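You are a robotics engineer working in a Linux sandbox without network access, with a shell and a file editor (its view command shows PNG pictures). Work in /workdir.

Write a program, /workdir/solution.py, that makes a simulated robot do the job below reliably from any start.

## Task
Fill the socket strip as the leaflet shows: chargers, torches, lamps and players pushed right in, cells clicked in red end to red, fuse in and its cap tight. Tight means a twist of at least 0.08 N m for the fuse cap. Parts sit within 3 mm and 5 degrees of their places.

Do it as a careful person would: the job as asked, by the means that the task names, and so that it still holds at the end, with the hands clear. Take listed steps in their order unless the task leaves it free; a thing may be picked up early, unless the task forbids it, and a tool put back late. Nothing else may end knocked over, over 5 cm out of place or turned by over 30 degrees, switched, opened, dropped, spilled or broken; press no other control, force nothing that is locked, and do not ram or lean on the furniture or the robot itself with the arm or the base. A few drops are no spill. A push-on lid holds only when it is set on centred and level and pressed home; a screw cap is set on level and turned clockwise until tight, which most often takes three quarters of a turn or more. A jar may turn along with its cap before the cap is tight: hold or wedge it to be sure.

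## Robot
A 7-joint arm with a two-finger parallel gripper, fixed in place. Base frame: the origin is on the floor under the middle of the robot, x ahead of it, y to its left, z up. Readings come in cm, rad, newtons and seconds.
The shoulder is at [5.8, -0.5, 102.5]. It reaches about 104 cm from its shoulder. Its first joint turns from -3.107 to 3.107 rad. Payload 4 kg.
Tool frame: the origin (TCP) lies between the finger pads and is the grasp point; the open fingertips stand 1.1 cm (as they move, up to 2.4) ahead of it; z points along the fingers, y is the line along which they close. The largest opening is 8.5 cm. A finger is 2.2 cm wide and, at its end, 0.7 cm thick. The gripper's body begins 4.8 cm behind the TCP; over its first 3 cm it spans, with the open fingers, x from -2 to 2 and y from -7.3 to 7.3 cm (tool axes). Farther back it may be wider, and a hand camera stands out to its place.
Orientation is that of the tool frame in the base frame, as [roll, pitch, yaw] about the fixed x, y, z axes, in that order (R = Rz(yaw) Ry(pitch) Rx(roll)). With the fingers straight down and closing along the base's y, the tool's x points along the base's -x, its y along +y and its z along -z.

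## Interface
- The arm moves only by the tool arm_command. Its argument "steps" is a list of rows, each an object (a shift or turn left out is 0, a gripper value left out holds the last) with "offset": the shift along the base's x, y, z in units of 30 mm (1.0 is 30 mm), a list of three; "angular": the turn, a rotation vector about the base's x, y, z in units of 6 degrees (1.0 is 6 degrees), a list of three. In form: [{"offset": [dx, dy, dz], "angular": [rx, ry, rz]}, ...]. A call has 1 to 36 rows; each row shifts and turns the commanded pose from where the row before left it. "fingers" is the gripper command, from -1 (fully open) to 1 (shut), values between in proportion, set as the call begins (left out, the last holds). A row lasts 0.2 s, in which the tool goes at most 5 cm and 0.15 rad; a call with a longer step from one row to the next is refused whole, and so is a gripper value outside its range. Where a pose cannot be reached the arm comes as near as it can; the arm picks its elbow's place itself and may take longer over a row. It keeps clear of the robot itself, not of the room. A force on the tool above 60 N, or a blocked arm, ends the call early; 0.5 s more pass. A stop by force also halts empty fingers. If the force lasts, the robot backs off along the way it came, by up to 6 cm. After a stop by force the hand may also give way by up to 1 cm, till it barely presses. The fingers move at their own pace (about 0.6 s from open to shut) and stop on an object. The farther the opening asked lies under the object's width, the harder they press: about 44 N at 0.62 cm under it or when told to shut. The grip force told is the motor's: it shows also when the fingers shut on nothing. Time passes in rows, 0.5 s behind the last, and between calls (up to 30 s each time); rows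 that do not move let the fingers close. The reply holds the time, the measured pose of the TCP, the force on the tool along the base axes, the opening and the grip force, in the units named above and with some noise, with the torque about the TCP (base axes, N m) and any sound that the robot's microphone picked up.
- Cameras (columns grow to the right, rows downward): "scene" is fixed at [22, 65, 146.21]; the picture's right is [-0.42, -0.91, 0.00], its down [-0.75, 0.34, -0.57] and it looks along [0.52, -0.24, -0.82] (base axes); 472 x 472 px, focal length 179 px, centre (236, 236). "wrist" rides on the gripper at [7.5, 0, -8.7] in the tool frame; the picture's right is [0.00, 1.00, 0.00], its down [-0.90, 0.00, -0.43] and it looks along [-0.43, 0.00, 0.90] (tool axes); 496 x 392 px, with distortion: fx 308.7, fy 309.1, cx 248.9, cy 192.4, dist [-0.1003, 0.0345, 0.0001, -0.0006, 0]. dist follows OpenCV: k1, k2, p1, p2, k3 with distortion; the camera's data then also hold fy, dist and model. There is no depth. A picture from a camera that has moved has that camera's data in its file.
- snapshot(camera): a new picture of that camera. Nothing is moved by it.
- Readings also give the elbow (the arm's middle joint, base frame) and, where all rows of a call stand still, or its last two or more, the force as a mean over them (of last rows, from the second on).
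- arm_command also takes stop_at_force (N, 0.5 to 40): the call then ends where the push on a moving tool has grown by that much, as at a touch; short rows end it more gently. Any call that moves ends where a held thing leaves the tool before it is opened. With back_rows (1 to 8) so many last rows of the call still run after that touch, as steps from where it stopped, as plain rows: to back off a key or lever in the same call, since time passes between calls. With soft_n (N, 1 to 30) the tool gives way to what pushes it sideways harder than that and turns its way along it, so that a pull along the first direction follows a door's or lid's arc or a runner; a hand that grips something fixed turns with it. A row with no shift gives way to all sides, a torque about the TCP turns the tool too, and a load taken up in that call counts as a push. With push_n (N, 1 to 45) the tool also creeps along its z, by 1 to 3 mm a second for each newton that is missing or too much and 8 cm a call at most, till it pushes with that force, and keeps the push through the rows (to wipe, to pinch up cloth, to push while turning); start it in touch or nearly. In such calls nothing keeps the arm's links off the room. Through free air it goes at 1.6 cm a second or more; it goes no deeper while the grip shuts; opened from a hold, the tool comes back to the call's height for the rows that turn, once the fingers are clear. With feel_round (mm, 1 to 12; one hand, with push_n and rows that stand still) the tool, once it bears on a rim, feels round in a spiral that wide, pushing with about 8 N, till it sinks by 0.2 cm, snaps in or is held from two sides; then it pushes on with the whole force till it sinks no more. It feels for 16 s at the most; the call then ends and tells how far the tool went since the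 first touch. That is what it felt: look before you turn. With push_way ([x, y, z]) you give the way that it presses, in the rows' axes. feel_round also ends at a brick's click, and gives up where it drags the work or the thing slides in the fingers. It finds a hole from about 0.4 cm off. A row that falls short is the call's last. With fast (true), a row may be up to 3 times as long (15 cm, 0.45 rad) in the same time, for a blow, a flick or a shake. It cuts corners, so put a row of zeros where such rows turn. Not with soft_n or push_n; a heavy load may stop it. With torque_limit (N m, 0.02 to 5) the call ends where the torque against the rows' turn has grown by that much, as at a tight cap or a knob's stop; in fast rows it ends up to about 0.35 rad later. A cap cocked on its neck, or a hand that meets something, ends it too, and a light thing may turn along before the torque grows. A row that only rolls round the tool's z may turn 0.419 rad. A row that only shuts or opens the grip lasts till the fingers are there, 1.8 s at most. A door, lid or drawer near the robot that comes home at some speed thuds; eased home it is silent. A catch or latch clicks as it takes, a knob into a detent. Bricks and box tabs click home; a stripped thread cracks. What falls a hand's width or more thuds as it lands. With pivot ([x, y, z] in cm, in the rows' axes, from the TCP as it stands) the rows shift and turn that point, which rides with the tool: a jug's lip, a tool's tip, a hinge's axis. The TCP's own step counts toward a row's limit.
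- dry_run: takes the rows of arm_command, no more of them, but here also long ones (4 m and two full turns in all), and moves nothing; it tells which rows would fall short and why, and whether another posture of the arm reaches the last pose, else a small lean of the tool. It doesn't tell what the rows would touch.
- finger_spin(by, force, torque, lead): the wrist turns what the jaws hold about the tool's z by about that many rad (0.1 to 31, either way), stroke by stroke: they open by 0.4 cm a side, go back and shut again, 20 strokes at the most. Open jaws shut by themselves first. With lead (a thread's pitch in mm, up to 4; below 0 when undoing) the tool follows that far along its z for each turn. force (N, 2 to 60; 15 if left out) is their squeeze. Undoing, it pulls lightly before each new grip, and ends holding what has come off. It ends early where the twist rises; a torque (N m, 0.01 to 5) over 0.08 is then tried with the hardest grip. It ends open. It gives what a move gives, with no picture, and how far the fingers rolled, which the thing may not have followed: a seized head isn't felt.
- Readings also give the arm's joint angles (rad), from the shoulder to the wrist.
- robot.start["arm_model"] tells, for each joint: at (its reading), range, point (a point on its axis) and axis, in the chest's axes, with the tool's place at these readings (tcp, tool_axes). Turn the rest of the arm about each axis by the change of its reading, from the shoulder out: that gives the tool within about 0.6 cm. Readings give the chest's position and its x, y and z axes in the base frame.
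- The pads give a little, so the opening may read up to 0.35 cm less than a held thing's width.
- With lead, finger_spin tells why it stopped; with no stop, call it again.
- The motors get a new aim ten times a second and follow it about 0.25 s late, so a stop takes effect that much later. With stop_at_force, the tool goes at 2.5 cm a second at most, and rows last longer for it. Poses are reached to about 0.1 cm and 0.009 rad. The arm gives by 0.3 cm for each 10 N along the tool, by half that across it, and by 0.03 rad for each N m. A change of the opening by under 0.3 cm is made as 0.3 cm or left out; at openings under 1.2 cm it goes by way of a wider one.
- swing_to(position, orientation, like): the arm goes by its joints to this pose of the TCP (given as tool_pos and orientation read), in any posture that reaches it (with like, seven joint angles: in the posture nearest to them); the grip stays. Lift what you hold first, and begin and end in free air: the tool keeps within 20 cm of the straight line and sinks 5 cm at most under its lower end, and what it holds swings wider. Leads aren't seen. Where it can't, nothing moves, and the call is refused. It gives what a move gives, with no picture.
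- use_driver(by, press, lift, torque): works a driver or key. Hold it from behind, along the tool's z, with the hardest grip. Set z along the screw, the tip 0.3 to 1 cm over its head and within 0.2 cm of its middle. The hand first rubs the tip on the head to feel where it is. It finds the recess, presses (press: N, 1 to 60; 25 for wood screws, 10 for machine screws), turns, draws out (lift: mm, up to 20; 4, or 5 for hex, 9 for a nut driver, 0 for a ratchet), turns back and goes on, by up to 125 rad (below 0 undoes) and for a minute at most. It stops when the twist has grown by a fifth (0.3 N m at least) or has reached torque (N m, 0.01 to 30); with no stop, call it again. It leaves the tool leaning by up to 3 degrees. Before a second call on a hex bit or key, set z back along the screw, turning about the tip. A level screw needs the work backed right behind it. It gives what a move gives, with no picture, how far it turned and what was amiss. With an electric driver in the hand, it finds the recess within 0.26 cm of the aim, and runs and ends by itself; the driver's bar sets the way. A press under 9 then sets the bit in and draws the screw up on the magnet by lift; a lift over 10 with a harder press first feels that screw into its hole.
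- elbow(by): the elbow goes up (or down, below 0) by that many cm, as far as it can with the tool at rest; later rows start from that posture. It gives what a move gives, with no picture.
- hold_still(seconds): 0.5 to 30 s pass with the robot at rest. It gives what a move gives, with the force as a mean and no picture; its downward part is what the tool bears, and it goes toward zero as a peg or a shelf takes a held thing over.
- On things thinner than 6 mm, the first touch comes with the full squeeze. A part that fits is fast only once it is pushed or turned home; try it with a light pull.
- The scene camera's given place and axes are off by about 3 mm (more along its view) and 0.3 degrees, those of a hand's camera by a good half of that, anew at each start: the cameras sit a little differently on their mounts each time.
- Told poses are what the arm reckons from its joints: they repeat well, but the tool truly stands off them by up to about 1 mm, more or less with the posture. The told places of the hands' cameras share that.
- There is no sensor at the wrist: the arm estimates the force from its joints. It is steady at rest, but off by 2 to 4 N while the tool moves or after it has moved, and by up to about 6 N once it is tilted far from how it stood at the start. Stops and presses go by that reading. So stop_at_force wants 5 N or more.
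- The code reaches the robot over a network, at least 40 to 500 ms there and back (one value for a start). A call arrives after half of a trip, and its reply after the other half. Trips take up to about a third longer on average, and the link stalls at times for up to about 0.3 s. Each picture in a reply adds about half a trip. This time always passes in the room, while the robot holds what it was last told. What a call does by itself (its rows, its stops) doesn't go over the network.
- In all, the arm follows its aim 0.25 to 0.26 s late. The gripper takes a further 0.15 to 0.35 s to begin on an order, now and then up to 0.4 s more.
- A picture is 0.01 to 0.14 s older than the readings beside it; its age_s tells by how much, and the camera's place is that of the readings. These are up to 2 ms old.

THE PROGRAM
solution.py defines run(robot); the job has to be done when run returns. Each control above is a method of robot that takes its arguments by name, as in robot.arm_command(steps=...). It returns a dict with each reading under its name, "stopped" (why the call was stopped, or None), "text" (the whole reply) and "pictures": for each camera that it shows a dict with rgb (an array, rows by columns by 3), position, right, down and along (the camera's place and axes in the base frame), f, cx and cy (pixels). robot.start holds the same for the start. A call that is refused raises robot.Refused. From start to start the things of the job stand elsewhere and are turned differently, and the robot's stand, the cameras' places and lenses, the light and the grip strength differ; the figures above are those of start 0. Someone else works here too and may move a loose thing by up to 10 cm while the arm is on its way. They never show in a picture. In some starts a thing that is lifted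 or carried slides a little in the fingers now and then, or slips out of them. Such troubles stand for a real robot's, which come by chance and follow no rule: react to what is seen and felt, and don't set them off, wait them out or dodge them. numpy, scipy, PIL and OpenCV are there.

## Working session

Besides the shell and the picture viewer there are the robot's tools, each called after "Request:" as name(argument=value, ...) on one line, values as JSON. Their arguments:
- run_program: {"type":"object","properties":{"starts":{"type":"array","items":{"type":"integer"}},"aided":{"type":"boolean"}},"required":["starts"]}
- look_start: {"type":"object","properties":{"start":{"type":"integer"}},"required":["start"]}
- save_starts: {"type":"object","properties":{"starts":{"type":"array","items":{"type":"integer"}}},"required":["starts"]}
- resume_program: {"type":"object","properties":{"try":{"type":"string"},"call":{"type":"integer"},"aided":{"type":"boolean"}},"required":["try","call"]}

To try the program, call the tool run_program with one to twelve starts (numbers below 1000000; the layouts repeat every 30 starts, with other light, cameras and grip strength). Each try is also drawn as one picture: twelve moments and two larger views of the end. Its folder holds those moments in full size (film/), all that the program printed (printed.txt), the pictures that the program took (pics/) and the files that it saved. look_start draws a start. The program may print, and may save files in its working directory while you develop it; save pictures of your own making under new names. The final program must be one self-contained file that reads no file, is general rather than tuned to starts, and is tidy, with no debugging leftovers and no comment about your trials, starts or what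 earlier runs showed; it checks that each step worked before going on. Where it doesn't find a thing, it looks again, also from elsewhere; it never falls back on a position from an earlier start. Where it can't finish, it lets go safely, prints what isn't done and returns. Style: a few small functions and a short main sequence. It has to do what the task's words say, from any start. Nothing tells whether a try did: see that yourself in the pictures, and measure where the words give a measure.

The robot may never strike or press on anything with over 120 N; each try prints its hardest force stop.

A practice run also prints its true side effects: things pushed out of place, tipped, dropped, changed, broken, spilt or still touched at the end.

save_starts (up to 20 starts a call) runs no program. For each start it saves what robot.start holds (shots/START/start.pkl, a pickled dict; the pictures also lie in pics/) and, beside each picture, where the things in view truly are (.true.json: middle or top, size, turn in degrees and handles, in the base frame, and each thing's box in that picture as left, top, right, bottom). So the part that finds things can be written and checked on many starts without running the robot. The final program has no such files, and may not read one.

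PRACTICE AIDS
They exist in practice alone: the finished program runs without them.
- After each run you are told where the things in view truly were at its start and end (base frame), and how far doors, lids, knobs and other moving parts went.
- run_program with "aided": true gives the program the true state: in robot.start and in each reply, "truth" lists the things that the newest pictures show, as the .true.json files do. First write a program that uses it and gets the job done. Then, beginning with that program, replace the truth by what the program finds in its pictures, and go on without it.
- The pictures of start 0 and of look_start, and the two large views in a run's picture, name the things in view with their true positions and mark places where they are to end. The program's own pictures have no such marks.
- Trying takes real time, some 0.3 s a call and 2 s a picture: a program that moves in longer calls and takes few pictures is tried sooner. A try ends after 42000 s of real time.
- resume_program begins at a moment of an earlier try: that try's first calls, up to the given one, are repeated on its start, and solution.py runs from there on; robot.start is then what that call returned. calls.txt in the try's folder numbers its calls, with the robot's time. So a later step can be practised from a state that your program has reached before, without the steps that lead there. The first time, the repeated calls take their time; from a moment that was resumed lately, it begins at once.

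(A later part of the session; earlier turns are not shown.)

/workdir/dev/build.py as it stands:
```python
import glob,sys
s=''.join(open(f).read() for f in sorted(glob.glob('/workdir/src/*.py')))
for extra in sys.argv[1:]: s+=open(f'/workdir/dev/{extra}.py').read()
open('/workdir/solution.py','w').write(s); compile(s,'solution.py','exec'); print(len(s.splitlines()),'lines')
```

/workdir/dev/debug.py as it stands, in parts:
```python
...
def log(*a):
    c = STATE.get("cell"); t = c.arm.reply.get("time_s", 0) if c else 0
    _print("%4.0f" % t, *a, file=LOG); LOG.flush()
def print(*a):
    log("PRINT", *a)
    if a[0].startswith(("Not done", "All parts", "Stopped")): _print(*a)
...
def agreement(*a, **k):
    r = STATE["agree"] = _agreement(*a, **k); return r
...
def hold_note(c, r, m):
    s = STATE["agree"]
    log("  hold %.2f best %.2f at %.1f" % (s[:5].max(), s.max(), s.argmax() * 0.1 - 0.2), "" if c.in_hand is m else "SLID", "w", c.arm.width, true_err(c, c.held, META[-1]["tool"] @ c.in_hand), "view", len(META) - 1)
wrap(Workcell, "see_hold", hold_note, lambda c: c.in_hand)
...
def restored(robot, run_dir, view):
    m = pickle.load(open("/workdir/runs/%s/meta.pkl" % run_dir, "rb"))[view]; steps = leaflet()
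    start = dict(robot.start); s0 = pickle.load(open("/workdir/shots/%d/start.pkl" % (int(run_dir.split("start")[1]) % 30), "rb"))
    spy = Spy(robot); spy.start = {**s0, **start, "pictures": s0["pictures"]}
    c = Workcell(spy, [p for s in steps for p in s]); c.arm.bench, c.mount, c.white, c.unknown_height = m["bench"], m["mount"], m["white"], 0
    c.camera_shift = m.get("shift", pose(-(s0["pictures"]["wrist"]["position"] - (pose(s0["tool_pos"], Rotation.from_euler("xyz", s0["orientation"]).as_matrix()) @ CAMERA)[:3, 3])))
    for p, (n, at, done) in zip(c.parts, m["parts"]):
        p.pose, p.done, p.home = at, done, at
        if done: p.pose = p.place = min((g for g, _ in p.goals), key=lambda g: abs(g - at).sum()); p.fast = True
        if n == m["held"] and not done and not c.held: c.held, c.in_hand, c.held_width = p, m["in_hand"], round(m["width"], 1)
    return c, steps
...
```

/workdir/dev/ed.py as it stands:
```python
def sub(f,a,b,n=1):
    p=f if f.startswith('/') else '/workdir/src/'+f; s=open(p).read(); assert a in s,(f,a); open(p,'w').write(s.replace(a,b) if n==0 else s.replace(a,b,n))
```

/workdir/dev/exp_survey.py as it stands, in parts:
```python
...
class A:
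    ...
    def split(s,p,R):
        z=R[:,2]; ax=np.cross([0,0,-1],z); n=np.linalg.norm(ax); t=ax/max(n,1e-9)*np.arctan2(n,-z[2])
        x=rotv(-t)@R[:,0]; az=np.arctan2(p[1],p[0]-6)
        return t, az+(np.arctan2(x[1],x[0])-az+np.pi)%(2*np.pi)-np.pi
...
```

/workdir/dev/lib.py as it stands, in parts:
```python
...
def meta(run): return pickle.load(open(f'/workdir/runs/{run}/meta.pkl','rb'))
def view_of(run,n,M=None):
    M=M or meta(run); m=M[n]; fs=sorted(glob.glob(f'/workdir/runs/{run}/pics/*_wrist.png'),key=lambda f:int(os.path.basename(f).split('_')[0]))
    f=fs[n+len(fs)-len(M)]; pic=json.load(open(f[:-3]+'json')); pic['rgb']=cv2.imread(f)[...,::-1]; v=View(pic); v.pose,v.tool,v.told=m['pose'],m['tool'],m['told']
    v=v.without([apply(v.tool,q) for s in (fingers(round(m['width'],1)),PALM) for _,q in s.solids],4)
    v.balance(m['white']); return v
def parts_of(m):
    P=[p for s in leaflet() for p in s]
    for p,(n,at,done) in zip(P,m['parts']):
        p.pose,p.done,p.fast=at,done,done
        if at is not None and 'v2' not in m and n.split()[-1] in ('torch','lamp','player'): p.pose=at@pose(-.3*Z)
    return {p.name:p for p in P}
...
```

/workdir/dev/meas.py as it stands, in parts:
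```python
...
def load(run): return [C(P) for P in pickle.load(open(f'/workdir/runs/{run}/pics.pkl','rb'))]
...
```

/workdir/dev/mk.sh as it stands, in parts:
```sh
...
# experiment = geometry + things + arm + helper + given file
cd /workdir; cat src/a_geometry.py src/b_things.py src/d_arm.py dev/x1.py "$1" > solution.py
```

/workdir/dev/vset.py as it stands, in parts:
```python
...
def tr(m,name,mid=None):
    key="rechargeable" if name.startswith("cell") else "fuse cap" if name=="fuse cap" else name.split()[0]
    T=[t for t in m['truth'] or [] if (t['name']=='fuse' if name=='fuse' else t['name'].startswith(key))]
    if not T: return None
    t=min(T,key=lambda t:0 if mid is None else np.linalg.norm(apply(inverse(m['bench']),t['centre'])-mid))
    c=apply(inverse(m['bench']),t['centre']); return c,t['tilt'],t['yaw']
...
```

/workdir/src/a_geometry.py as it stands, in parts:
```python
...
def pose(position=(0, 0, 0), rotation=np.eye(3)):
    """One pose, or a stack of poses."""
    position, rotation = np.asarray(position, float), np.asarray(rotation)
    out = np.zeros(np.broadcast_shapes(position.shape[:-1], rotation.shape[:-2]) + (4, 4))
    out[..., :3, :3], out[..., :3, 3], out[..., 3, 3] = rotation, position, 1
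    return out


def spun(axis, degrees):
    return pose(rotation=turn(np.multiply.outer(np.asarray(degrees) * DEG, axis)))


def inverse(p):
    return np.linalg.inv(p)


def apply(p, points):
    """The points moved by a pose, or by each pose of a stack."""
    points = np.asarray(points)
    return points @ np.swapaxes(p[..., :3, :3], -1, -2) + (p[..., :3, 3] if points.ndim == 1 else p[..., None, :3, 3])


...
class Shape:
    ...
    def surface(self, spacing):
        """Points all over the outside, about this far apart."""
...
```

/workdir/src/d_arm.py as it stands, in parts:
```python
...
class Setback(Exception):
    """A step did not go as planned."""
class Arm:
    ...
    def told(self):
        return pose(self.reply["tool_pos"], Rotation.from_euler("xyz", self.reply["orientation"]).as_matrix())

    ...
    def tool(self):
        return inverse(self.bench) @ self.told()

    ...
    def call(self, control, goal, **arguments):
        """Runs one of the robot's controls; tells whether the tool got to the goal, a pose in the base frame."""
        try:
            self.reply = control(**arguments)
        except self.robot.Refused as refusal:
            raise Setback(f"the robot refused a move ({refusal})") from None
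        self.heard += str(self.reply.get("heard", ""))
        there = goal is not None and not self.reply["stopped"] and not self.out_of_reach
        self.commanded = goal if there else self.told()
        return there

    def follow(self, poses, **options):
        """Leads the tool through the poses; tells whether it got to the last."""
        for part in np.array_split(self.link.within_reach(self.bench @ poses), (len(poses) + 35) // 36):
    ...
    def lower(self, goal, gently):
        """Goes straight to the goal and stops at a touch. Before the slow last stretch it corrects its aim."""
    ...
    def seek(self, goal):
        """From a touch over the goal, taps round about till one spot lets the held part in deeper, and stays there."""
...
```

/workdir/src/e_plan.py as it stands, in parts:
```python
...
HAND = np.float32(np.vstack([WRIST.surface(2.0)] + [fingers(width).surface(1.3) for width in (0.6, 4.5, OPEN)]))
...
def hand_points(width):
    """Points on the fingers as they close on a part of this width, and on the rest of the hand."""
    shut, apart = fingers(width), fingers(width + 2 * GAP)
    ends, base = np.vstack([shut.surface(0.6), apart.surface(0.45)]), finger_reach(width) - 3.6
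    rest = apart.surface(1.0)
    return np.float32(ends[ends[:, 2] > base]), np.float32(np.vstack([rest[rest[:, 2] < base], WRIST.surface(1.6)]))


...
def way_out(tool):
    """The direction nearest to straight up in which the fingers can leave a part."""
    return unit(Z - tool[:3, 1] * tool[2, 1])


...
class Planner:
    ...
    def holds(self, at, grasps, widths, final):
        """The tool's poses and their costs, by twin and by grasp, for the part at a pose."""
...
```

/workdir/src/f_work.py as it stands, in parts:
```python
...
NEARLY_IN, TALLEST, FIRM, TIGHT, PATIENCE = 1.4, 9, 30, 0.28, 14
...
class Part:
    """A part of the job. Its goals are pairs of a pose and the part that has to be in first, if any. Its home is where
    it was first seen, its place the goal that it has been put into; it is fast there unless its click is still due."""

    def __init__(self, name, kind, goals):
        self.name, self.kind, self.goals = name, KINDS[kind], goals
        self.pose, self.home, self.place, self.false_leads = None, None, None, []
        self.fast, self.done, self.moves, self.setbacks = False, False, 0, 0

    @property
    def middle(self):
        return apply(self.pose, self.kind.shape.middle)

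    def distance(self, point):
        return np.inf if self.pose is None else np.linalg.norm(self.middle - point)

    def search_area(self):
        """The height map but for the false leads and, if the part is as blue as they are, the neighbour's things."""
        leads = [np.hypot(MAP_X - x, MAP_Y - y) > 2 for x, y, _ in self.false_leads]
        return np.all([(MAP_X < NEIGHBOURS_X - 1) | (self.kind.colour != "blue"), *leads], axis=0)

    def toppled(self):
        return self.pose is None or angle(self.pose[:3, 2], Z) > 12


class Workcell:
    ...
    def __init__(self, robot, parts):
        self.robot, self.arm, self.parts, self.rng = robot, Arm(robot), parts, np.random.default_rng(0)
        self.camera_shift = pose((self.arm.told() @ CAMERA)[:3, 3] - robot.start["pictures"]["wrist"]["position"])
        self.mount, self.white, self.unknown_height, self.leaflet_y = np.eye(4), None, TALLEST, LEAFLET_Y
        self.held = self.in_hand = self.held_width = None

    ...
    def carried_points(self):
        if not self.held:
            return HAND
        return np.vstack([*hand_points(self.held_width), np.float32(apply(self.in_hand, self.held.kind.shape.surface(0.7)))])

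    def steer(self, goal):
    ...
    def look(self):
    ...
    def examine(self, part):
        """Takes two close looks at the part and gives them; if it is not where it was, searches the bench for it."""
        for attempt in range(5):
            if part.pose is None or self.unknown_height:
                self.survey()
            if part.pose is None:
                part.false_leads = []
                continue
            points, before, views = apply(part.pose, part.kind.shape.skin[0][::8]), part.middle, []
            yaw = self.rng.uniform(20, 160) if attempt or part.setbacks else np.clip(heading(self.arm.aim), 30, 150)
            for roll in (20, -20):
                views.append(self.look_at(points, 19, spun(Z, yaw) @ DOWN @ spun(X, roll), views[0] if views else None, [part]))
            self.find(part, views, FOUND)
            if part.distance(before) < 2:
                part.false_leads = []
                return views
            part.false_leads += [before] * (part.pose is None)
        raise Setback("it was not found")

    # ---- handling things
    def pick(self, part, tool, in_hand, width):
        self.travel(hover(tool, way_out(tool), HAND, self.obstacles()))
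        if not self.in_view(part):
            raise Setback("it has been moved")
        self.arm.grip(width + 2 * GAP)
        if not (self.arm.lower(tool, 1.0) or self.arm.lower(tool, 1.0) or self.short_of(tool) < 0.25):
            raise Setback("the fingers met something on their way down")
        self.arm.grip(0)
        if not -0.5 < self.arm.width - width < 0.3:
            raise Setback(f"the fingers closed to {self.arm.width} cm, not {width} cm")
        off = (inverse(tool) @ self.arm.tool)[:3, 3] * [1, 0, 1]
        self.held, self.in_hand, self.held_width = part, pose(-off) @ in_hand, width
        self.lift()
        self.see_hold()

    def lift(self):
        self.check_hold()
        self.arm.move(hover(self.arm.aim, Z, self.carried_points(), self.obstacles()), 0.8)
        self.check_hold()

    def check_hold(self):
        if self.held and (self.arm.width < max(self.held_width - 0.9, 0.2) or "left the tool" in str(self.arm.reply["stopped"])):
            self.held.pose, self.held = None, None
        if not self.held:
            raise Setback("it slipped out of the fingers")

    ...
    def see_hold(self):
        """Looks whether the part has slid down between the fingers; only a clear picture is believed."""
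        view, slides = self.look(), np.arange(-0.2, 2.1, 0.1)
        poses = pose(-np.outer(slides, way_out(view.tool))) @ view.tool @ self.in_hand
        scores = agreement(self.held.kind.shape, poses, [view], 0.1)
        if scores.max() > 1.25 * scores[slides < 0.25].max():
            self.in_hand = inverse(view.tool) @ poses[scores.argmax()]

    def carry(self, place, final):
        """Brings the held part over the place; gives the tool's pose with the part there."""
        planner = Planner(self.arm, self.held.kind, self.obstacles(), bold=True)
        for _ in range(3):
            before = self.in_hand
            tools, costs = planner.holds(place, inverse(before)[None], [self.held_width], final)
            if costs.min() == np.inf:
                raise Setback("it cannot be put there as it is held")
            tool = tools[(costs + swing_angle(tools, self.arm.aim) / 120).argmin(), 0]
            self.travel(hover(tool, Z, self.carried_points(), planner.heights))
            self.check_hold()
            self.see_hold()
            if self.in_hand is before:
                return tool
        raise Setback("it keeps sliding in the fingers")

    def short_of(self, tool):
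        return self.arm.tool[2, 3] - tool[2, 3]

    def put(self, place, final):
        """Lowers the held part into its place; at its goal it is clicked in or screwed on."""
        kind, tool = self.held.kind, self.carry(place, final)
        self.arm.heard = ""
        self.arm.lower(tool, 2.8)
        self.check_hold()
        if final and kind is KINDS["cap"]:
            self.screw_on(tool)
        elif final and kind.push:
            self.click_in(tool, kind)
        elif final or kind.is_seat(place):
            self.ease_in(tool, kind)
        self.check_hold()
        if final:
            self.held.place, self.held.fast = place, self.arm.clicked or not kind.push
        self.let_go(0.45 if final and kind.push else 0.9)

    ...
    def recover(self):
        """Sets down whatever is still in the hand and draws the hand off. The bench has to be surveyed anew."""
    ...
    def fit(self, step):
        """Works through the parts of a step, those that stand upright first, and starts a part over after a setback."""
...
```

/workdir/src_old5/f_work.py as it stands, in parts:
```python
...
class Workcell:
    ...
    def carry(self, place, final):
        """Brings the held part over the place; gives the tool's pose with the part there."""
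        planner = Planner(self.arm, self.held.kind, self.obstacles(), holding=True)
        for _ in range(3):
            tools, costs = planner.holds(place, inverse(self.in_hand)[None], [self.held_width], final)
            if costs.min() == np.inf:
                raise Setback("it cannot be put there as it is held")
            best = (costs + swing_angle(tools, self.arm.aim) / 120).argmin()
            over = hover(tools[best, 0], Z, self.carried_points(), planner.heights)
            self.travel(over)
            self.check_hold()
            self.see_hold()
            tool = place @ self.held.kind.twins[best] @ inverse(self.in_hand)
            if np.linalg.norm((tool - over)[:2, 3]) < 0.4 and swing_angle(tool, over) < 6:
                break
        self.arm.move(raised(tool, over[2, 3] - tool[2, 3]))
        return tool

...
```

```bash
cd /workdir && cat > dev/hset2.py <<'E'
src=open('/workdir/dev/vset.py').read().split("if __name__")[0]; exec(src)
def job(run):
    M=meta(run); out=[]
    for i,m in enumerate(M):
        if not m['held']: continue
        P=parts_of(m); p=P[m['held']]; sh=p.kind.shape
        if not M[i-1]['held']: prior=m['in_hand']; k=0
        k+=1
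        if k>2 or m['width']<.3: continue
        v=view_of(run,i,M); at=v.tool@prior; a=tr(m,p.name,apply(at,sh.middle))
        if a is None: continue
        down=-way_out(v.tool); S=np.arange(-.2,max(2.1,sh.radius),.1); sc=agreement(sh,pose(np.outer(S,down))@at,[v],.1)
        e=a[0]-apply(at,sh.middle); out.append((run,i,p.name,e@down,np.linalg.norm(e-down*(e@down)),S[sc.argmax()],sc[:5].max(),sc.max(),k,m['width']-M[i-k+1]['width']))
    return out
runs=[os.path.basename(r) for r in sorted(glob.glob('/workdir/runs/03[134]_*')+glob.glob('/workdir/runs/027_*'))]
with Pool(2) as pl: R=sum(pl.map(job,runs),[])
for r in R:
    if abs(r[3])>.3 or (r[5]>.25 and r[7]>1.1*r[6]) or abs(r[9])>.1: print(r[0][4:],r[1],r[2],'true %.2f (side %.2f) seen %.1f  %.2f -> %.2f  k%d dw %.2f'%r[3:])
print(len(R))
E
time python dev/hset2.py
```

```text
start0 19 fuse true -0.06 (side 0.10) seen 1.9  0.39 -> 0.43  k2 dw 0.00
start1 19 fuse true -0.02 (side 0.02) seen 0.5  0.36 -> 0.41  k2 dw 0.00
start3 44 purple charger true 3.75 (side 0.38) seen 3.8  0.27 -> 0.49  k1 dw 0.00
start3 72 white charger true 2.01 (side 0.14) seen 2.0  0.25 -> 0.62  k1 dw 0.00
start3 73 white charger true 2.01 (side 0.15) seen 1.9  0.20 -> 0.60  k2 dw 0.00
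start3 90 cell 2 true 1.94 (side 0.16) seen 1.8  0.37 -> 0.42  k1 dw 0.00
start4 91 cell 4 true -0.36 (side 0.07) seen -0.1  0.47 -> 0.47  k1 dw 0.00
start4 92 cell 4 true -0.43 (side 0.06) seen -0.1  0.50 -> 0.50  k2 dw 0.00
start10 33 black charger true 0.59 (side 0.12) seen 0.5  0.57 -> 0.66  k2 dw 0.00
start10 49 white charger true 0.53 (side 0.02) seen 0.6  0.40 -> 0.61  k2 dw 0.00
start11 72 teal charger true -0.33 (side 0.13) seen -0.2  0.40 -> 0.40  k1 dw 0.00
start12 19 fuse true -0.05 (side 0.03) seen 0.5  0.37 -> 0.41  k2 dw 0.00
start13 378 yellow torch true 0.43 (side 1.77) seen 1.6  0.32 -> 0.46  k1 dw 0.00
start13 379 yellow torch true -0.12 (side 1.79) seen 2.6  0.25 -> 0.44  k2 dw 0.00
start13 391 yellow torch true 0.28 (side 0.11) seen 1.1  0.42 -> 0.47  k1 dw 0.00
start13 392 yellow torch true -0.39 (side 0.15) seen -0.2  0.30 -> 0.30  k2 dw 0.00
start16 32 black charger true 0.64 (side 0.23) seen 0.7  0.35 -> 0.41  k1 dw 0.00
start16 33 black charger true 0.63 (side 0.35) seen 0.6  0.26 -> 0.30  k2 dw 0.00
start16 152 pink player true 0.34 (side 0.15) seen 0.3  0.64 -> 0.65  k1 dw 0.00
start16 153 pink player true 0.31 (side 0.14) seen 0.3  0.59 -> 0.61  k2 dw 0.00
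start16 214 yellow torch true 0.87 (side 0.15) seen 0.7  0.39 -> 0.43  k1 dw 0.00
start16 215 yellow torch true 0.89 (side 0.35) seen 0.7  0.38 -> 0.43  k2 dw 0.00
start20 19 fuse true 0.01 (side 0.08) seen 2.0  0.31 -> 0.37  k2 dw 0.00
start20 44 black charger true 0.38 (side 0.14) seen 0.3  0.64 -> 0.69  k2 dw -0.03
start25 32 black charger true 2.18 (side 0.18) seen 2.5  0.20 -> 0.59  k1 dw 0.00
start25 33 black charger true 2.28 (side 0.26) seen 2.5  0.28 -> 0.69  k2 dw 0.00
start25 109 teal charger true -0.45 (side 0.27) seen -0.2  0.41 -> 0.41  k1 dw 0.00
start25 110 teal charger true -0.36 (side 0.29) seen 0.4  0.36 -> 0.37  k2 dw 0.00
start27 26 fuse cap true -0.30 (side 0.10) seen -0.2  0.64 -> 0.64  k2 dw -0.06
start28 56 white charger true 2.10 (side 0.10) seen 1.9  0.34 -> 0.51  k2 dw 0.00
start28 79 teal charger true 3.91 (side 0.20) seen 4.7  0.36 -> 0.55  k2 dw -0.68
start28 1003 blue player true 2.47 (side 0.08) seen 2.7  0.46 -> 0.60  k1 dw 0.00
start28 1004 blue player true 2.44 (side 1.24) seen 0.4  0.32 -> 0.35  k2 dw 0.07
1065
real	0m18.302s
user	0m29.614s
sys	0m1.326s
```

```bash
cd /workdir && grep -n -A14 "view 32$" runs/034_start25/log.txt | cut -c1-220 | head -24; echo; grep -n -A22 "view 1003$" runs/034_start28/log.txt | grep -v " tap " | cut -c1-220 | head -30; echo; grep -n -A8 "view 56$" runs/034_start28/log.txt | cut -c1-220 | head -12
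```

```text
54: 340   hold 0.20 best 0.39 at 1.9 SLID w 5.2 at [-0.05  0.04  5.38] tilt 1 err [ 0.01 -0.18  0.28] true tilt 0 view 32
55- 343   hold 0.46 best 0.69 at 0.6 SLID w 5.2 at [-13.35   9.52   8.08] tilt 0 err [-0.05 -0.23 -0.22] true tilt 1 view 33
56- 344   hold 0.69 best 0.69 at 0.0  w 5.2 at [-13.33   9.52   8.69] tilt 0 err [-0.03 -0.22 -0.31] true tilt 1 view 34
57- 344   put [-13.36   9.53   9.33] lean 0 slant 0 yaw 90
58- 349       lower False off [-0.01  0.02  1.96] 0.5 F 0.4 J [ 0.96  1.06  0.04  0.77 -0.03  1.32 -0.15]
59- 352       tap [-13.36   9.28] z 10.83 F -0.8
60- 354       tap [-13.36   9.78] z 11.30 F 4.9
61- 357       tap [-13.36   9.53] z 10.80 F -0.4
62- 369       press 10.44/2 10.27/6 9.98/8 9.66/12 9.62/17 9.59/24 9.54/26 9.50/29 9.49/32 end 9.49/-1 
63- 379       press 9.49/6 9.49/13 9.49/19 9.48/26 9.45/32 9.40/38 9.05/40 end 9.04/-1 
64- 387   find black charger 0.92 at [-13.34   9.5    4.85] tilt 1 err [ 0.02 -0.04 -0.25] true tilt 1 views [35, 36]
65- 387   PRESS HOME black charger False [0. 0. 0. 0. 0. 0.]
66- 395       lower False off [-0.02 -0.02  1.55] 0.2 F 0.8 J [ 0.95  1.07  0.02  0.77 -0.02  1.31 -0.15]
67- 400       #179 arm_command z 10.00 F [-7.3, -10.6, 27.6] Tz 0.06 w 0.0  {'heard': 'snap'}
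68- 402       press 10.43/7 10.42/13 10.42/19 10.41/26 10.00/28 end 10.01/2 snap

1048:5173   hold 0.46 best 0.57 at 1.8  w 1.21 at [-8.61 -8.52  6.47] tilt 1 err [-0.06  0.05  2.47] true tilt 0 view 1003
1049-5177   hold 0.32 best 0.35 at 0.4  w 1.28 at [ 0.98  9.6  12.53] tilt 1 err [0.54 1.13 2.43] true tilt 24 view 1004
1050-5177   put [ 1.64  9.17 12.77] lean 10 slant 0 yaw 90
1051-5182       lower False off [-0.46  0.08  0.69] 0.7 F 0.0 J [ 0.56  1.03 -0.25  0.81  0.2   1.15  0.05]
1053-5186       #2609 arm_command z 13.00 F [-0.7, -2.6, -0.7] Tz -0.08 w 0.0 stopped in row 4: the held thing left the tool; the commanded pose is  
1056-5208       press 12.48/-1 12.00/-1 11.46/-2 10.89/-0 10.38/-1 10.14/2 10.14/8 10.13/15 10.13/20 10.12/24 10.12/27 10.11/29 10.11/33 end 10.13/2 
1057-5209       press  end 10.13/2 
1058-5209 PRINT blue player: it slipped out of the fingers
1059-5209 PRINT blue player: it slipped out of the fingers
1060-5213 == FIT red torch #2629 view 1004
1061-5213 == SURVEY #2629
1062-5238   glimpse green lamp 0.72 at [-28.64  -8.51   4.7 ] tilt 0 err [-0.08 -0.02  0.  ] true tilt 0 views [1011, 1012]
1063-5238   glimpse orange lamp 0.62 at [-18.64  -8.52   4.72] tilt 0 err [ 0.02 -0.02  0.02] true tilt 0 views [1011, 1012]
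1064-5238   glimpse red torch 0.84 at [ -7.08 -12.85   0.8 ] tilt 85 err [-0.01  0.03 -0.  ] true tilt 85 views [1011, 1012]
1065-5238   glimpse yellow torch 0.75 at [-22.95 -11.99   0.8 ] tilt 85 err [ 0.03 -0.03 -0.  ] true tilt 85 views [1011, 1012]
1066-5238   glimpse pink player 0.75 at [-3.62 -8.5   3.98] tilt 0 err [-0.02 -0.07  0.08] true tilt 0 views [1011, 1012]
1067-5238   glimpse cell 2 0.92 at [17.88 -6.25  1.83] tilt 90 err [ 0.05 -0.01 -0.07] true tilt 79 views [1011, 1012]
1068-5238   glimpse cell 4 0.85 at [ 17.83 -10.59   1.86] tilt 91 err [-0.07 -0.03 -0.04] true tilt 8 views [1011, 1012]
1069-5238   glimpse teal charger 0.27  views [1011, 1012]
1070-5238   glimpse blue player 0.71 at [-3.27  7.86  4.61] tilt 90 err [ 0.68 -0.47  0.01] true tilt 90 views [1011, 1012]

98: 515   hold 0.34 best 0.51 at 1.9 SLID w 4.79 at [-32.97   0.24   2.8 ] tilt 90 err [-0.1   0.03  0.2 ] true tilt 90 view 56
99- 517   hold 0.50 best 0.50 at -0.2  w 4.79 at [-33.     0.22   4.6 ] tilt 90 err [-0.13  0.    0.2 ] true tilt 90 view 57
100- 517   put [-31.92   0.1    5.65] lean 0 slant 0 yaw -180
101- 521       lower True off [-0.03  0.05  0.2 ] 0.3 F 2.4 J [ 1.07  1.1  -0.23  0.87  0.22  1.18  1.09]
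102- 525 == FIT white charger #247 view 57
103- 531   find white charger 0.75 at [-32.98   0.14   2.6 ] tilt 90 err [-0.04 -0.    0.  ] true tilt 90 views [58, 59]
104- 531   plan [-30.4    0.14   3.08] lean 30 slant -0 yaw -0 w 4.8 askew 0 -> [-5.17  0.    3.    0.    0.    0.  ] 0.7s
105- 540   in_view 0.63 white charger at [-32.98   0.14   2.6 ] tilt 90 err [-0.04 -0.    0.  ] true tilt 90 view 60
106- 547       lower True off [ 0.03  0.01 -0.04] 0.1 F 1.8 J [ 0.97  1.09  0.15  1.14 -0.8   1.02 -1.21]
```

```bash
cd /workdir && grep -h -B1 -A2 "#.*left the tool" runs/03[134]_*/log.txt runs/027_*/log.txt | cut -c1-150 | head -80; cat dev/x.py | head -40
```

```text
 381   hold 0.60 best 0.60 at -0.1  w 5.29 at [20.72  0.04  7.3 ] tilt 4 err [-0.17 -0.02 -0.09] true tilt 0 view 39
 381       #163 arm_command z 13.12 F [1.0, 0.1, 0.4] Tz -0.01 w 0.0 stopped in row 6: the held thing left the tool; the commanded pose is  
 383 PRINT teal charger: the arm was stopped on its way (stopped in row 6: the held thing left the tool; the commanded pose is now the measured one)
 383 PRINT teal charger: it slipped out of the fingers
--
 766   hold 0.57 best 0.57 at 0.0  w 1.4 at [17.95 -6.4   3.86] tilt 90 err [-0.09  0.04 -0.04] true tilt 9 view 91
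 766       #372 arm_command z 8.12 F [-0.3, -1.4, -0.1] Tz -0.01 w 0.0 stopped in row 9: the held thing left the tool; the commanded pose is  
 768 PRINT cell 2: the arm was stopped on its way (stopped in row 9: the held thing left the tool; the commanded pose is now the measured one)
 768 PRINT cell 2: it slipped out of the fingers
--
2446       lower True off [0.12 0.15 0.42] 0.2 F 5.2 J [ 0.38  0.89  0.02  1.1  -0.35  1.32  2.1 ]
2458       #1203 arm_command z 10.51 F [1.0, -1.0, 2.7] Tz 0.27 w 0.0 stopped in row 1: the held thing left the tool; the commanded pose is  
2460       press 14.09/10 13.94/15 13.80/20 13.71/27 13.67/30 13.57/33 13.53/35 13.42/38 13.29/38 10.51/3 end 10.51/2 
2460 PRINT yellow torch: it did not click in
--
 901   hold 0.55 best 0.55 at -0.2  w 1.4 at [ 9.25 -6.24  3.84] tilt 90 err [ 0.02 -0.12 -0.06] true tilt 8 view 88
 901       #468 arm_command z 11.30 F [-0.8, 0.8, -1.7] Tz -0.06 w 0.0 stopped in row 8: the held thing left the tool; the commanded pose is  
 904 PRINT cell 2: the arm was stopped on its way (stopped in row 8: the held thing left the tool; the commanded pose is now the measured one)
 904 PRINT cell 2: it slipped out of the fingers
--
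1386   hold 0.45 best 0.45 at 0.0  w 2.07 at [-3.57 -8.57  6.58] tilt 0 err [ 0.06  0.03 -0.02] true tilt 1 view 145
1386       #662 arm_command z 14.18 F [-1.7, 1.0, -1.1] Tz 0.14 w 0.0 stopped in row 6: the held thing left the tool; the commanded pose is  
1388 PRINT yellow torch: the arm was stopped on its way (stopped in row 6: the held thing left the tool; the commanded pose is now the measured one)
1388 PRINT yellow torch: it slipped out of the fingers
--
1398   hold 0.62 best 0.62 at 0.2  w 1.99 at [31.92  1.35  2.83] tilt 85 err [0.06 0.04 0.03] true tilt 85 view 151
1402       #710 arm_command z 8.33 F [0.1, -0.3, -1.6] Tz -0.12 w 0.0 stopped in row 13: the held thing left the tool; the commanded pose is 
1405 PRINT yellow torch: the arm was stopped on its way (stopped in row 13: the held thing left the tool; the commanded pose is now the measured one)
1405 PRINT yellow torch: it slipped out of the fingers
--
 580   hold 0.55 best 0.55 at 0.1  w 1.4 at [ 9.36 -6.13  3.97] tilt 90 err [ 0.01  0.04 -0.03] true tilt 8 view 67
 580       #305 arm_command z 7.82 F [-1.2, -0.6, 1.0] Tz -0.01 w 0.0 stopped in row 5: the held thing left the tool; the commanded pose is  
 582 PRINT cell 1: the arm was stopped on its way (stopped in row 5: the held thing left the tool; the commanded pose is now the measured one)
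 582 PRINT cell 1: it slipped out of the fingers
--
 438   hold 0.69 best 0.69 at 0.0  w 5.2 at [20.77  0.11  7.46] tilt 0 err [0.04 0.02 0.06] true tilt 0 view 42
 438       #202 arm_command z 13.18 F [1.7, -0.1, 0.0] Tz 0.0 w 0.0 stopped in row 7: the held thing left the tool; the commanded pose is  
 440 PRINT teal charger: the arm was stopped on its way (stopped in row 7: the held thing left the tool; the commanded pose is now the measured one)
 440 PRINT teal charger: it slipped out of the fingers
--
 543       lower True off [ 0.01 -0.04 -0.05] 0.2 F -0.2 J [ 0.77  0.92  0.4   1.33 -0.39  0.96 -1.07]
 545       #224 arm_command z 9.45 F [1.8, -0.3, -0.3] Tz 0.08 w 2.4 stopped in row 5: the held thing left the tool; the commanded pose is  
 547 PRINT grey charger: it slipped out of the fingers
 552 == FIT teal charger #227 view 52
--
1223   hold 0.47 best 0.47 at 0.1  w 6.87 at [-15.21 -12.29   3.78] tilt 85 err [-0.09 -0.07 -0.02] true tilt 85 view 140
1223       #606 arm_command z 6.38 F [0.6, 2.4, -1.3] Tz -0.41 w 5.76 stopped in row 14: the held thing left the tool; the commanded pose is 
1227 PRINT yellow torch: the arm was stopped on its way (stopped in row 14: the held thing left the tool; the commanded pose is now the measured one)
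1227 PRINT yellow torch: it slipped out of the fingers
--
 938       #498 elbow z 9.85 F [0.7, -0.7, -1.4] Tz 0.02 w 6.12  {'out of reach, approached as far as the arm can': 'row 1'}
 941       #500 arm_command z 10.58 F [-2.4, -8.4, 17.5] Tz -0.15 w 1.56 stopped in row 13: the held thing left the tool; the commanded pose is 
 945 PRINT teal charger: the arm was stopped on its way (stopped in row 13: the held thing left the tool; the commanded pose is now the measured one)
 945       #501 arm_command z 10.66 F [2.6, -2.5, -0.1] Tz -0.04 w 2.48  {'heard': 'thud'}
--
5185       tap [1.64 8.92] z 13.44 F 5.1
5186       #2609 arm_command z 13.00 F [-0.7, -2.6, -0.7] Tz -0.08 w 0.0 stopped in row 4: the held thing left the tool; the commanded pose is  
5188       tap [1.64 9.42] z 13.00 F -0.7
5191       tap [1.64 9.17] z 12.95 F -1.0
--
 766   hold 0.49 best 0.49 at -0.1  w 1.4 at [  9.33 -10.84   3.86] tilt 90 err [ 0.11 -0.   -0.04] true tilt 8 view 80
 766       #351 arm_command z 9.54 F [-0.8, -0.9, 0.2] Tz 0.0 w 0.0 stopped in row 16: the held thing left the tool; the commanded pose is 
 771 PRINT cell 4: the arm was stopped on its way (stopped in row 16: the held thing left the tool; the commanded pose is now the measured one)
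 771 PRINT cell 4: it slipped out of the fingers
--
 449   hold 0.27 best 0.35 at 2.0 SLID w 6.81 at [-10.22   0.08   5.66] tilt 1 err [-0.35 -0.02  1.76] true tilt 0 view 44
 449       #193 arm_command z 9.39 F [-0.2, -1.0, -0.7] Tz 0.06 w 0.0 stopped in row 1: the held thing left the tool; the commanded pose is  
 451 PRINT purple charger: the arm was stopped on its way (stopped in row 1: the held thing left the tool; the commanded pose is now the measured one)
 451 PRINT purple charger: it slipped out of the fingers
--
 798   hold 0.37 best 0.42 at 1.8  w 1.31 at [17.91 -6.32  3.84] tilt 91 err [0.08 0.13 1.94] true tilt 11 view 90
 798       #373 arm_command z 6.02 F [0.6, -2.2, 0.0] Tz -0.01 w 0.0 stopped in row 1: the held thing left the tool; the commanded pose is  
 799 PRINT cell 2: the arm was stopped on its way (stopped in row 1: the held thing left the tool; the commanded pose is now the measured one)
 799 PRINT cell 2: it slipped out of the fingers
--
 960   hold 0.57 best 0.57 at 0.0  w 1.99 at [34.76 -0.99  2.83] tilt 85 err [-0.03 -0.02 -0.07] true tilt 85 view 110
 965       #516 arm_command z 10.56 F [3.3, -2.5, 0.5] Tz 0.27 w 0.0 stopped in row 4: the held thing left the tool; the commanded pose is  
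 966 PRINT red torch: the arm was stopped on its way (stopped in row 4: the held thing left the tool; the commanded pose is now the measured one)
 966 PRINT red torch: it slipped out of the fingers
--
def run(robot):
    c, steps = restored(robot, "031_start10", 28); a = c.arm
    def click_in(self, tool, kind):
        if self.short_of(tool) > kind.entry and not self.arm.clicked: self.arm.seek(tool)
        self.arm.press(13); log("   short", self.short_of(tool))
    Workcell.click_in = click_in
    try:
        c.held = None
        c.fit(steps[2][:3]); c.fit(steps[4])
    except Exception: log(traceback.format_exc())
```

```bash
cd /workdir && cp -r src src_old10 && python - <<'E'
import sys; sys.path.insert(0,'dev')
from ed import sub
sub('d_arm.py','''        self.commanded = goal if there else self.told()
        return there
''','''        self.commanded = goal if there else self.told()
        if self.lost_hold:
            raise Setback("it left the fingers")
        return there
''')
sub('d_arm.py','''    @property
    def out_of_reach(self):''','''    @property
    def lost_hold(self):
        return "left the tool" in str(self.reply["stopped"])

    @property
    def out_of_reach(self):''')
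sub('f_work.py','''or "left the tool" in str(self.arm.reply["stopped"])):''','''or self.arm.lost_hold):''')
sub('f_work.py','''self.held = self.in_hand = self.held_width = None''','''self.held = self.in_hand = self.held_width = self.sag = None''')
sub('f_work.py','''        if not self.held:
            return HAND
        return np.vstack([*hand_points(self.held_width), np.float32(apply(self.in_hand, self.held.kind.shape.surface(0.7)))])
''','''        """Points on the hand and on the held part; a part that has touched down early may hang that much lower."""
        if not self.held:
            return HAND
        part = apply(self.in_hand, self.held.kind.shape.surface(0.7))
        return np.float32(np.vstack([*hand_points(self.held_width), part, part + self.sag]))
''')
sub('f_work.py','''        self.held, self.in_hand, self.held_width = part, pose(-off) @ in_hand, width
        self.lift()
        self.see_hold()
''','''        self.held, self.in_hand, self.held_width, self.sag = part, pose(-off) @ in_hand, width, 0
        self.lift()
        if self.see_hold() > 1.1:
            raise Setback("it has slid too far to be carried")
''')
sub('f_work.py','''        """Looks whether the part has slid down between the fingers; only a clear picture is believed."""
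        view, slides = self.look(), np.arange(-0.2, 2.1, 0.1)
''','''        """Looks how far the part has slid down between the fingers; only a clear picture is believed."""
        view, slides = self.look(), np.arange(-0.2, max(2.1, self.held.kind.shape.radius), 0.1)
''')
sub('f_work.py','''        if scores.max() > 1.25 * scores[slides < 0.25].max():
            self.in_hand = inverse(view.tool) @ poses[scores.argmax()]
''','''        if scores.max() < 1.25 * scores[slides < 0.25].max():
            return 0
        self.in_hand = inverse(view.tool) @ poses[scores.argmax()]
        return slides[scores.argmax()]
''')
sub('f_work.py','''            before = self.in_hand
            tools, costs = planner.holds(place, inverse(before)[None], [self.held_width], final)
''','''            tools, costs = planner.holds(place, inverse(self.in_hand)[None], [self.held_width], final)
''')
sub('f_work.py','''            self.see_hold()
            if self.in_hand is before:
                return tool
''','''            if not self.see_hold():
                return tool
''')
sub('f_work.py','''        self.arm.lower(tool, 2.8)
        self.check_hold()
''','''        self.arm.lower(tool, 2.8)
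        self.check_hold()
        self.sag = -tool[2, :3] * self.short_of(tool)
''')
sub('f_work.py','''        raise Setback("it was not found")
''','''        part.moves += PATIENCE // 3
        raise Setback("it was not found")
''')
sub('f_work.py','''        if self.short_of(tool) > kind.entry and not self.arm.clicked:
            self.arm.seek(tool)
''','''        if self.short_of(tool) > kind.entry and not self.arm.clicked:
            self.arm.seek(tool)
            self.check_hold()
''')
E
grep -n "def recover" -A10 src/f_work.py
```

```text
405:    def recover(self):
406-        """Sets down whatever is still in the hand and draws the hand off. The bench has to be surveyed anew."""
407-        with suppress(Setback):
408-            self.check_hold()
409-            self.arm.move(raised(self.arm.aim, -self.arm.aim[2, 3]), 0.5, stop_at_force=TOUCH)
410-        with suppress(Setback):
411-            self.let_go(0.9)
412-        self.unknown_height = TALLEST
413-
414-    def fit(self, step):
415-        """Works through the parts of a step, those that stand upright first, and starts a part over after a setback."""
```

```bash
cd /workdir && python - <<'E'
import sys,pickle; sys.path.insert(0,'dev')
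from ed import sub
sub('/workdir/dev/debug.py','c.held, c.in_hand, c.held_width = p, m["in_hand"], round(m["width"], 1)','c.held, c.in_hand, c.held_width, c.sag = p, m["in_hand"], round(m["width"], 1), 0')
sub('/workdir/dev/debug.py','s.argmax() * 0.1 - 0.2), "" if c.in_hand is m else "SLID"','s.argmax() * 0.1 - 0.2), "SLID" if r else ""')
for r,v in (('034_start28',1003),('034_start28',78),('034_start28',79),('034_start25',32)):
    print(r,v,pickle.load(open(f'runs/{r}/meta.pkl','rb'))[v]['call'])
E
cat > dev/x.py <<'E'
def run(robot):
    c, steps = restored(robot, "034_start28", 78); a = c.arm
    try:
        part = c.held; seat = pose([0, 0.17, 3.0]) @ spun(Z, -90)
        try: c.put(min(part.kind.seats, key=lambda s: abs(s - seat).sum()), False)
        except Setback as s: log("setback", s); c.recover()
        c.fit(steps[2])
    except Exception: log(traceback.format_exc())
E
python dev/build.py debug x
```

```text
034_start28 1003 2601
034_start28 78 332
034_start28 79 338
034_start25 32 133
1835 lines
```

Request:
resume_program(try="034_start28", call=337, aided=true)

```text
start 28: the program ran to its end; ended at 823 s after 69 calls; force stops 0; side effects: none; picture: runs/035_start28/film.png
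truly, at the start (base frame, cm): fuse middle [66.5, 14.9, 75.1], turned -45.0 degrees; black usb charger middle [55.3, 38.1, 76.7], turned -45.0 degrees; red usb torch middle [41.1, 34.0, 73.8], turned -37.0 degrees; green usb lamp middle [29.0, 52.3, 77.7], turned -45.0 degrees; teal cell charger middle [77.4, 15.1, 75.6], turned -97.0 degrees; rechargeable cell middle [57.5, 27.1, 74.9], turned -45.0 degrees; rechargeable cell middle [54.2, 23.9, 74.9], turned 135.0 degrees; white usb charger middle [35.4, 63.1, 75.6], turned -103.0 degrees; blue usb player middle [43.1, 38.2, 76.9], turned -45.0 degrees; yellow usb torch middle [30.5, 45.9, 73.8], turned 133.0 degrees; purple cell charger middle [47.9, 45.5, 76.9], turned -45.0 degrees; rechargeable cell middle [63.3, 21.0, 74.9], turned 135.0 degrees; rechargeable cell middle [60.4, 18.0, 74.9], turned -45.0 degrees; grey usb charger middle [62.6, 30.7, 76.7], turned -45.0 degrees; pink usb player middle [46.7, 34.7, 76.9], turned -45.0 degrees; orange usb lamp middle [36.0, 45.3, 77.7], turned -45.0 degrees
truly, at the end (base frame, cm): black usb charger middle [52.5, 54.3, 77.7], turned -45.0 degrees; red usb torch middle [41.1, 34.0, 73.8], turned -37.0 degrees; green usb lamp middle [29.0, 52.3, 77.7], turned -45.0 degrees; teal cell charger middle [58.2, 48.5, 77.9], turned -45.0 degrees; rechargeable cell middle [57.5, 27.1, 74.9], turned -45.0 degrees; rechargeable cell middle [54.2, 23.9, 74.9], turned 135.0 degrees; white usb charger middle [64.1, 42.7, 77.7], turned -45.0 degrees; blue usb player middle [43.1, 38.2, 76.9], turned -45.0 degrees; yellow usb torch middle [30.5, 45.9, 73.8], turned 133.0 degrees; purple cell charger middle [69.8, 36.9, 78.0], turned -45.0 degrees; rechargeable cell middle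 [63.3, 21.0, 74.9], turned 135.0 degrees; rechargeable cell middle [60.4, 18.0, 74.9], turned -45.0 degrees; grey usb charger middle [75.7, 31.1, 77.7], turned -45.0 degrees; pink usb player middle [46.7, 34.7, 76.9], turned -45.0 degrees; leaflet middle [72.2, 71.5, 86.3], turned -51.0 degrees
```

```bash
cd /workdir && cut -c1-200 runs/035_start28/log.txt | head -50
cat > dev/x.py <<'E'
def run(robot):
    c, steps = restored(robot, "034_start28", 1003); a = c.arm
    try:
        try:
            if c.see_hold() > 1.1: raise Setback("slid")
        except Setback as s: log("setback", s); c.recover()
        c.fit(steps[4][:1])
    except Exception: log(traceback.format_exc())
E
sed -i 's/034_start28", 1003/034_start25", 32/; s/steps\[4\]\[:1\]/steps[2][:1]/' dev/x.py
python - <<'E'
import pickle
M=pickle.load(open('/workdir/runs/034_start25/meta.pkl','rb')); print(M[32]['in_hand'][:3,3],M[33]['in_hand'][:3,3])
E
python dev/build.py debug x
```

```text
 707   hold 0.36 best 0.55 at 4.7 SLID w 6.12 at [-0.11  0.07  3.11] tilt 0 err [ 0.24  0.02 -0.79] true tilt 1 view 0
 710   hold 0.55 best 0.55 at 0.0  w 6.12 at [-0.09  0.16  7.76] tilt 0 err [ 0.25 -0.04 -0.84] true tilt 1 view 1
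 710   put [-1.13  0.17  8.83] lean 50 slant 0 yaw -0
 716       lower True off [-0.01 -0.04  0.07] 0.1 F -1.1 J [ 1.13  1.15  0.17  1.04  0.71  1.3  -2.14]
 719 == FIT teal charger #9 view 1
 726   find teal charger 0.83 at [-0.63  0.15  3.85] tilt 0 err [-0.01 -0.05 -0.05] true tilt 0 views [2, 3]
 726   plan [-0.63  0.33  5.54] lean 10 slant 0 yaw 90 w 5.2 askew 0 -> goal 0.2s
 731   in_view 0.67 teal charger at [-0.63  0.15  3.85] tilt 0 err [-0.01 -0.05 -0.05] true tilt 0 view 4
 738       lower True off [ 0.02  0.05 -0.06] 0.3 F 0.4 J [ 0.5   1.21 -0.58  0.77  0.54  1.45 -0.12]
 741   hold 0.65 best 0.65 at 0.0  w 5.2 at [-0.64  0.09  7.8 ] tilt 0 err [-0.08 -0.04  0.01] true tilt 0 view 5
 746   hold 0.46 best 0.64 at 0.6 SLID w 5.2 at [-5.24  9.45  8.21] tilt 0 err [-0.02 -0.01  0.01] true tilt 1 view 6
 746 PRINT teal charger: it cannot be put there as it is held
 747 PRINT teal charger: it cannot be put there as it is held
 749 PRINT teal charger: it cannot be put there as it is held
 750 PRINT teal charger: it cannot be put there as it is held
 756   hold 0.62 best 0.62 at 0.1  w 5.2 at [-9.98  0.27  7.94] tilt 0 err [-0.08 -0.    0.04] true tilt 1 view 7
 756   put [-10.     0.39   6.17] lean 10 slant 0 yaw 90
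 762       lower True off [ 0.02 -0.04  0.11] 0.2 F -0.7 J [ 0.63  1.2  -0.61  0.79  0.54  1.45 -0.27]
 766 == FIT teal charger #34 view 7
 772   find teal charger 0.91 at [-9.98  0.14  3.84] tilt 0 err [-0.02 -0.06 -0.06] true tilt 0 views [8, 9]
 772   plan [-9.99  0.13  5.54] lean 0 slant 0 yaw 90 w 5.2 askew 0 -> goal 0.0s
 777   in_view 0.66 teal charger at [-9.98  0.14  3.84] tilt 0 err [-0.02 -0.06 -0.06] true tilt 0 view 10
 783       lower True off [-0.03 -0.04 -0.01] 0.3 F 1.5 J [ 0.56  1.06 -0.59  1.12  0.58  1.1  -0.37]
 787   hold 0.64 best 0.64 at -0.1  w 5.2 at [-10.05   0.25   7.77] tilt 0 err [-0.08  0.05 -0.03] true tilt 0 view 11
 791       #48 elbow z 10.59 F [0.1, -2.4, 0.0] Tz -0.14 w 5.2  {'out of reach, approached as far as the arm can': 'row 1'}
 794   hold 0.67 best 0.67 at 0.0  w 5.2 at [-5.24  9.45  8.82] tilt 0 err [-0.02 -0.02 -0.08] true tilt 0 view 12
 794   put [-5.19  9.5   6.57] lean 0 slant 0 yaw 180
 799       lower False off [-0.02  0.02  1.28] 0.2 F 2.0 J [ 0.69  1.28 -0.34  0.41  0.33  1.47  1.53]
 808       #60 arm_command z 6.55 F [-6.9, -9.3, 24.5] Tz 0.01 w 5.2  {'heard': 'snap'}
 810       press 7.82/8 7.69/12 7.43/14 7.15/18 7.05/23 7.02/25 6.98/28 6.55/24 end 6.54/0 snap
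 823   find teal charger 1.07 at [-5.24  9.52  4.84] tilt 0 err [-0.02  0.06 -0.06] true tilt 0 views [13, 14]
 823   confirmed teal charger at [-5.23  9.5   4.85] tilt 0 err [-0.01  0.04 -0.05] true tilt 0
[-5.15290685e-02  2.77555756e-17  2.83266640e+00] [-2.79851588e-02  2.77555756e-17  4.73252052e+00]
1835 lines
```

Request:
resume_program(try="034_start25", call=132, aided=true)

```text
start 25: the program ran to its end; ended at 444 s after 61 calls; force stops 0; side effects: none; picture: runs/036_start25/film.png
truly, at the start (base frame, cm): fuse middle [59.4, 14.8, 75.1], turned -45.0 degrees; black usb charger middle [48.2, 38.0, 76.7], turned -45.0 degrees; red usb torch middle [30.1, 34.7, 73.6], turned -108.0 degrees; green usb lamp middle [21.9, 52.3, 77.7], turned -45.0 degrees; teal cell charger middle [62.9, 23.4, 76.9], turned -45.0 degrees; rechargeable cell middle [50.4, 27.1, 74.9], turned -45.0 degrees; rechargeable cell middle [47.2, 23.9, 74.9], turned 135.0 degrees; white usb charger middle [33.5, 52.8, 76.7], turned -45.0 degrees; blue usb player middle [36.1, 38.2, 76.9], turned -45.0 degrees; yellow usb torch middle [21.8, 43.6, 73.8], turned -39.0 degrees; purple cell charger middle [40.8, 45.5, 76.9], turned -45.0 degrees; rechargeable cell middle [56.3, 21.0, 74.9], turned 135.0 degrees; rechargeable cell middle [53.3, 17.9, 74.9], turned -45.0 degrees; grey usb charger middle [55.6, 30.7, 76.7], turned -45.0 degrees; pink usb player middle [39.6, 34.6, 76.9], turned -45.0 degrees; orange usb lamp middle [29.0, 45.3, 77.7], turned -45.0 degrees
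truly, at the end (base frame, cm): black usb charger middle [45.5, 54.2, 77.7], turned -45.0 degrees; red usb torch middle [30.1, 34.7, 73.6], turned -108.0 degrees; green usb lamp middle [21.9, 52.3, 77.7], turned -45.0 degrees; teal cell charger middle [62.9, 23.4, 76.9], turned -45.0 degrees; rechargeable cell middle [50.4, 27.1, 74.9], turned -45.0 degrees; rechargeable cell middle [47.2, 23.9, 74.9], turned 135.0 degrees; white usb charger middle [33.5, 52.8, 76.7], turned -45.0 degrees; blue usb player middle [36.1, 38.2, 76.9], turned -45.0 degrees; yellow usb torch middle [21.8, 43.6, 73.8], turned -39.0 degrees; purple cell charger middle [40.8, 45.5, 76.9], turned -45.0 degrees; rechargeable cell middle [56.3, 21.0, 74.9], turned 135.0 degrees; rechargeable cell middle [53.3, 17.9, 74.9], turned -45.0 degrees; grey usb charger middle [55.6, 30.7, 76.7], turned -45.0 degrees; pink usb player middle [39.6, 34.6, 76.9], turned -45.0 degrees; orange usb lamp middle [29.0, 45.3, 77.7], turned -45.0 degrees; fuse cap middle [39.1, 60.6, 78.1], turned -95.0 degrees
```

```bash
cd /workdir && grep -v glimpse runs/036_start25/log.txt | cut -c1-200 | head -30
```

```text
 340   hold 0.20 best 0.58 at 2.6 SLID w 5.2 at [-0.06  0.04  4.68] tilt 1 err [ 0.   -0.18 -0.42] true tilt 0 view 0
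 340 setback slid
 345 == FIT black charger #5 view 0
 345 == SURVEY #5
 396   find black charger 0.74 at [-0.06  0.13  3.61] tilt 1 err [-0.   -0.08 -0.09] true tilt 0 views [9, 10]
 396   plan [-0.04  0.18  5.82] lean 1 slant -1 yaw 90 w 5.2 askew 0 -> goal 0.2s
 399   in_view 0.59 black charger at [-0.06  0.13  3.61] tilt 1 err [-0.   -0.08 -0.09] true tilt 0 view 11
 404       lower True off [ 0.03 -0.03  0.  ] 0.3 F -0.2 J [ 0.86  0.9   0.24  1.35 -0.24  0.95  0.23]
 408   hold 0.53 best 0.53 at 0.1  w 5.2 at [-0.04  0.18  7.15] tilt 1 err [ 0.02 -0.04 -0.05] true tilt 0 view 12
 411   hold 0.66 best 0.66 at 0.0  w 5.2 at [-13.4    9.5    8.71] tilt 0 err [-0.04 -0.03  0.01] true tilt 1 view 13
 411   put [-13.36   9.46   6.89] lean 0 slant 0 yaw 90
 415       lower False off [ 0.01 -0.01  2.18] 0.2 F -1.3 J [ 1.03  1.08  0.26  0.8  -0.23  1.28 -0.05]
 417       tap [-13.36   9.21] z 8.66 F -0.7
 420       tap [-13.36   9.71] z 9.13 F 7.2
 423       tap [-13.36   9.46] z 9.12 F 5.5
 426       tap [-13.36   9.21] z 8.68 F -1.0
 432       #53 arm_command z 6.87 F [0.9, -5.7, 20.5] Tz -0.04 w 5.2  {'heard': 'snap'}
 435       press 8.23/2 8.06/6 7.78/10 7.43/13 7.38/18 7.26/23 6.87/20 end 6.86/0 snap
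 444   find black charger 0.86 at [-13.36   9.47   4.63] tilt 0 err [-0.07  0.   -0.07] true tilt 0 views [14, 15]
 444   confirmed black charger at [-13.36   9.5    4.65] tilt 0 err [-0.07  0.04 -0.05] true tilt 0
```

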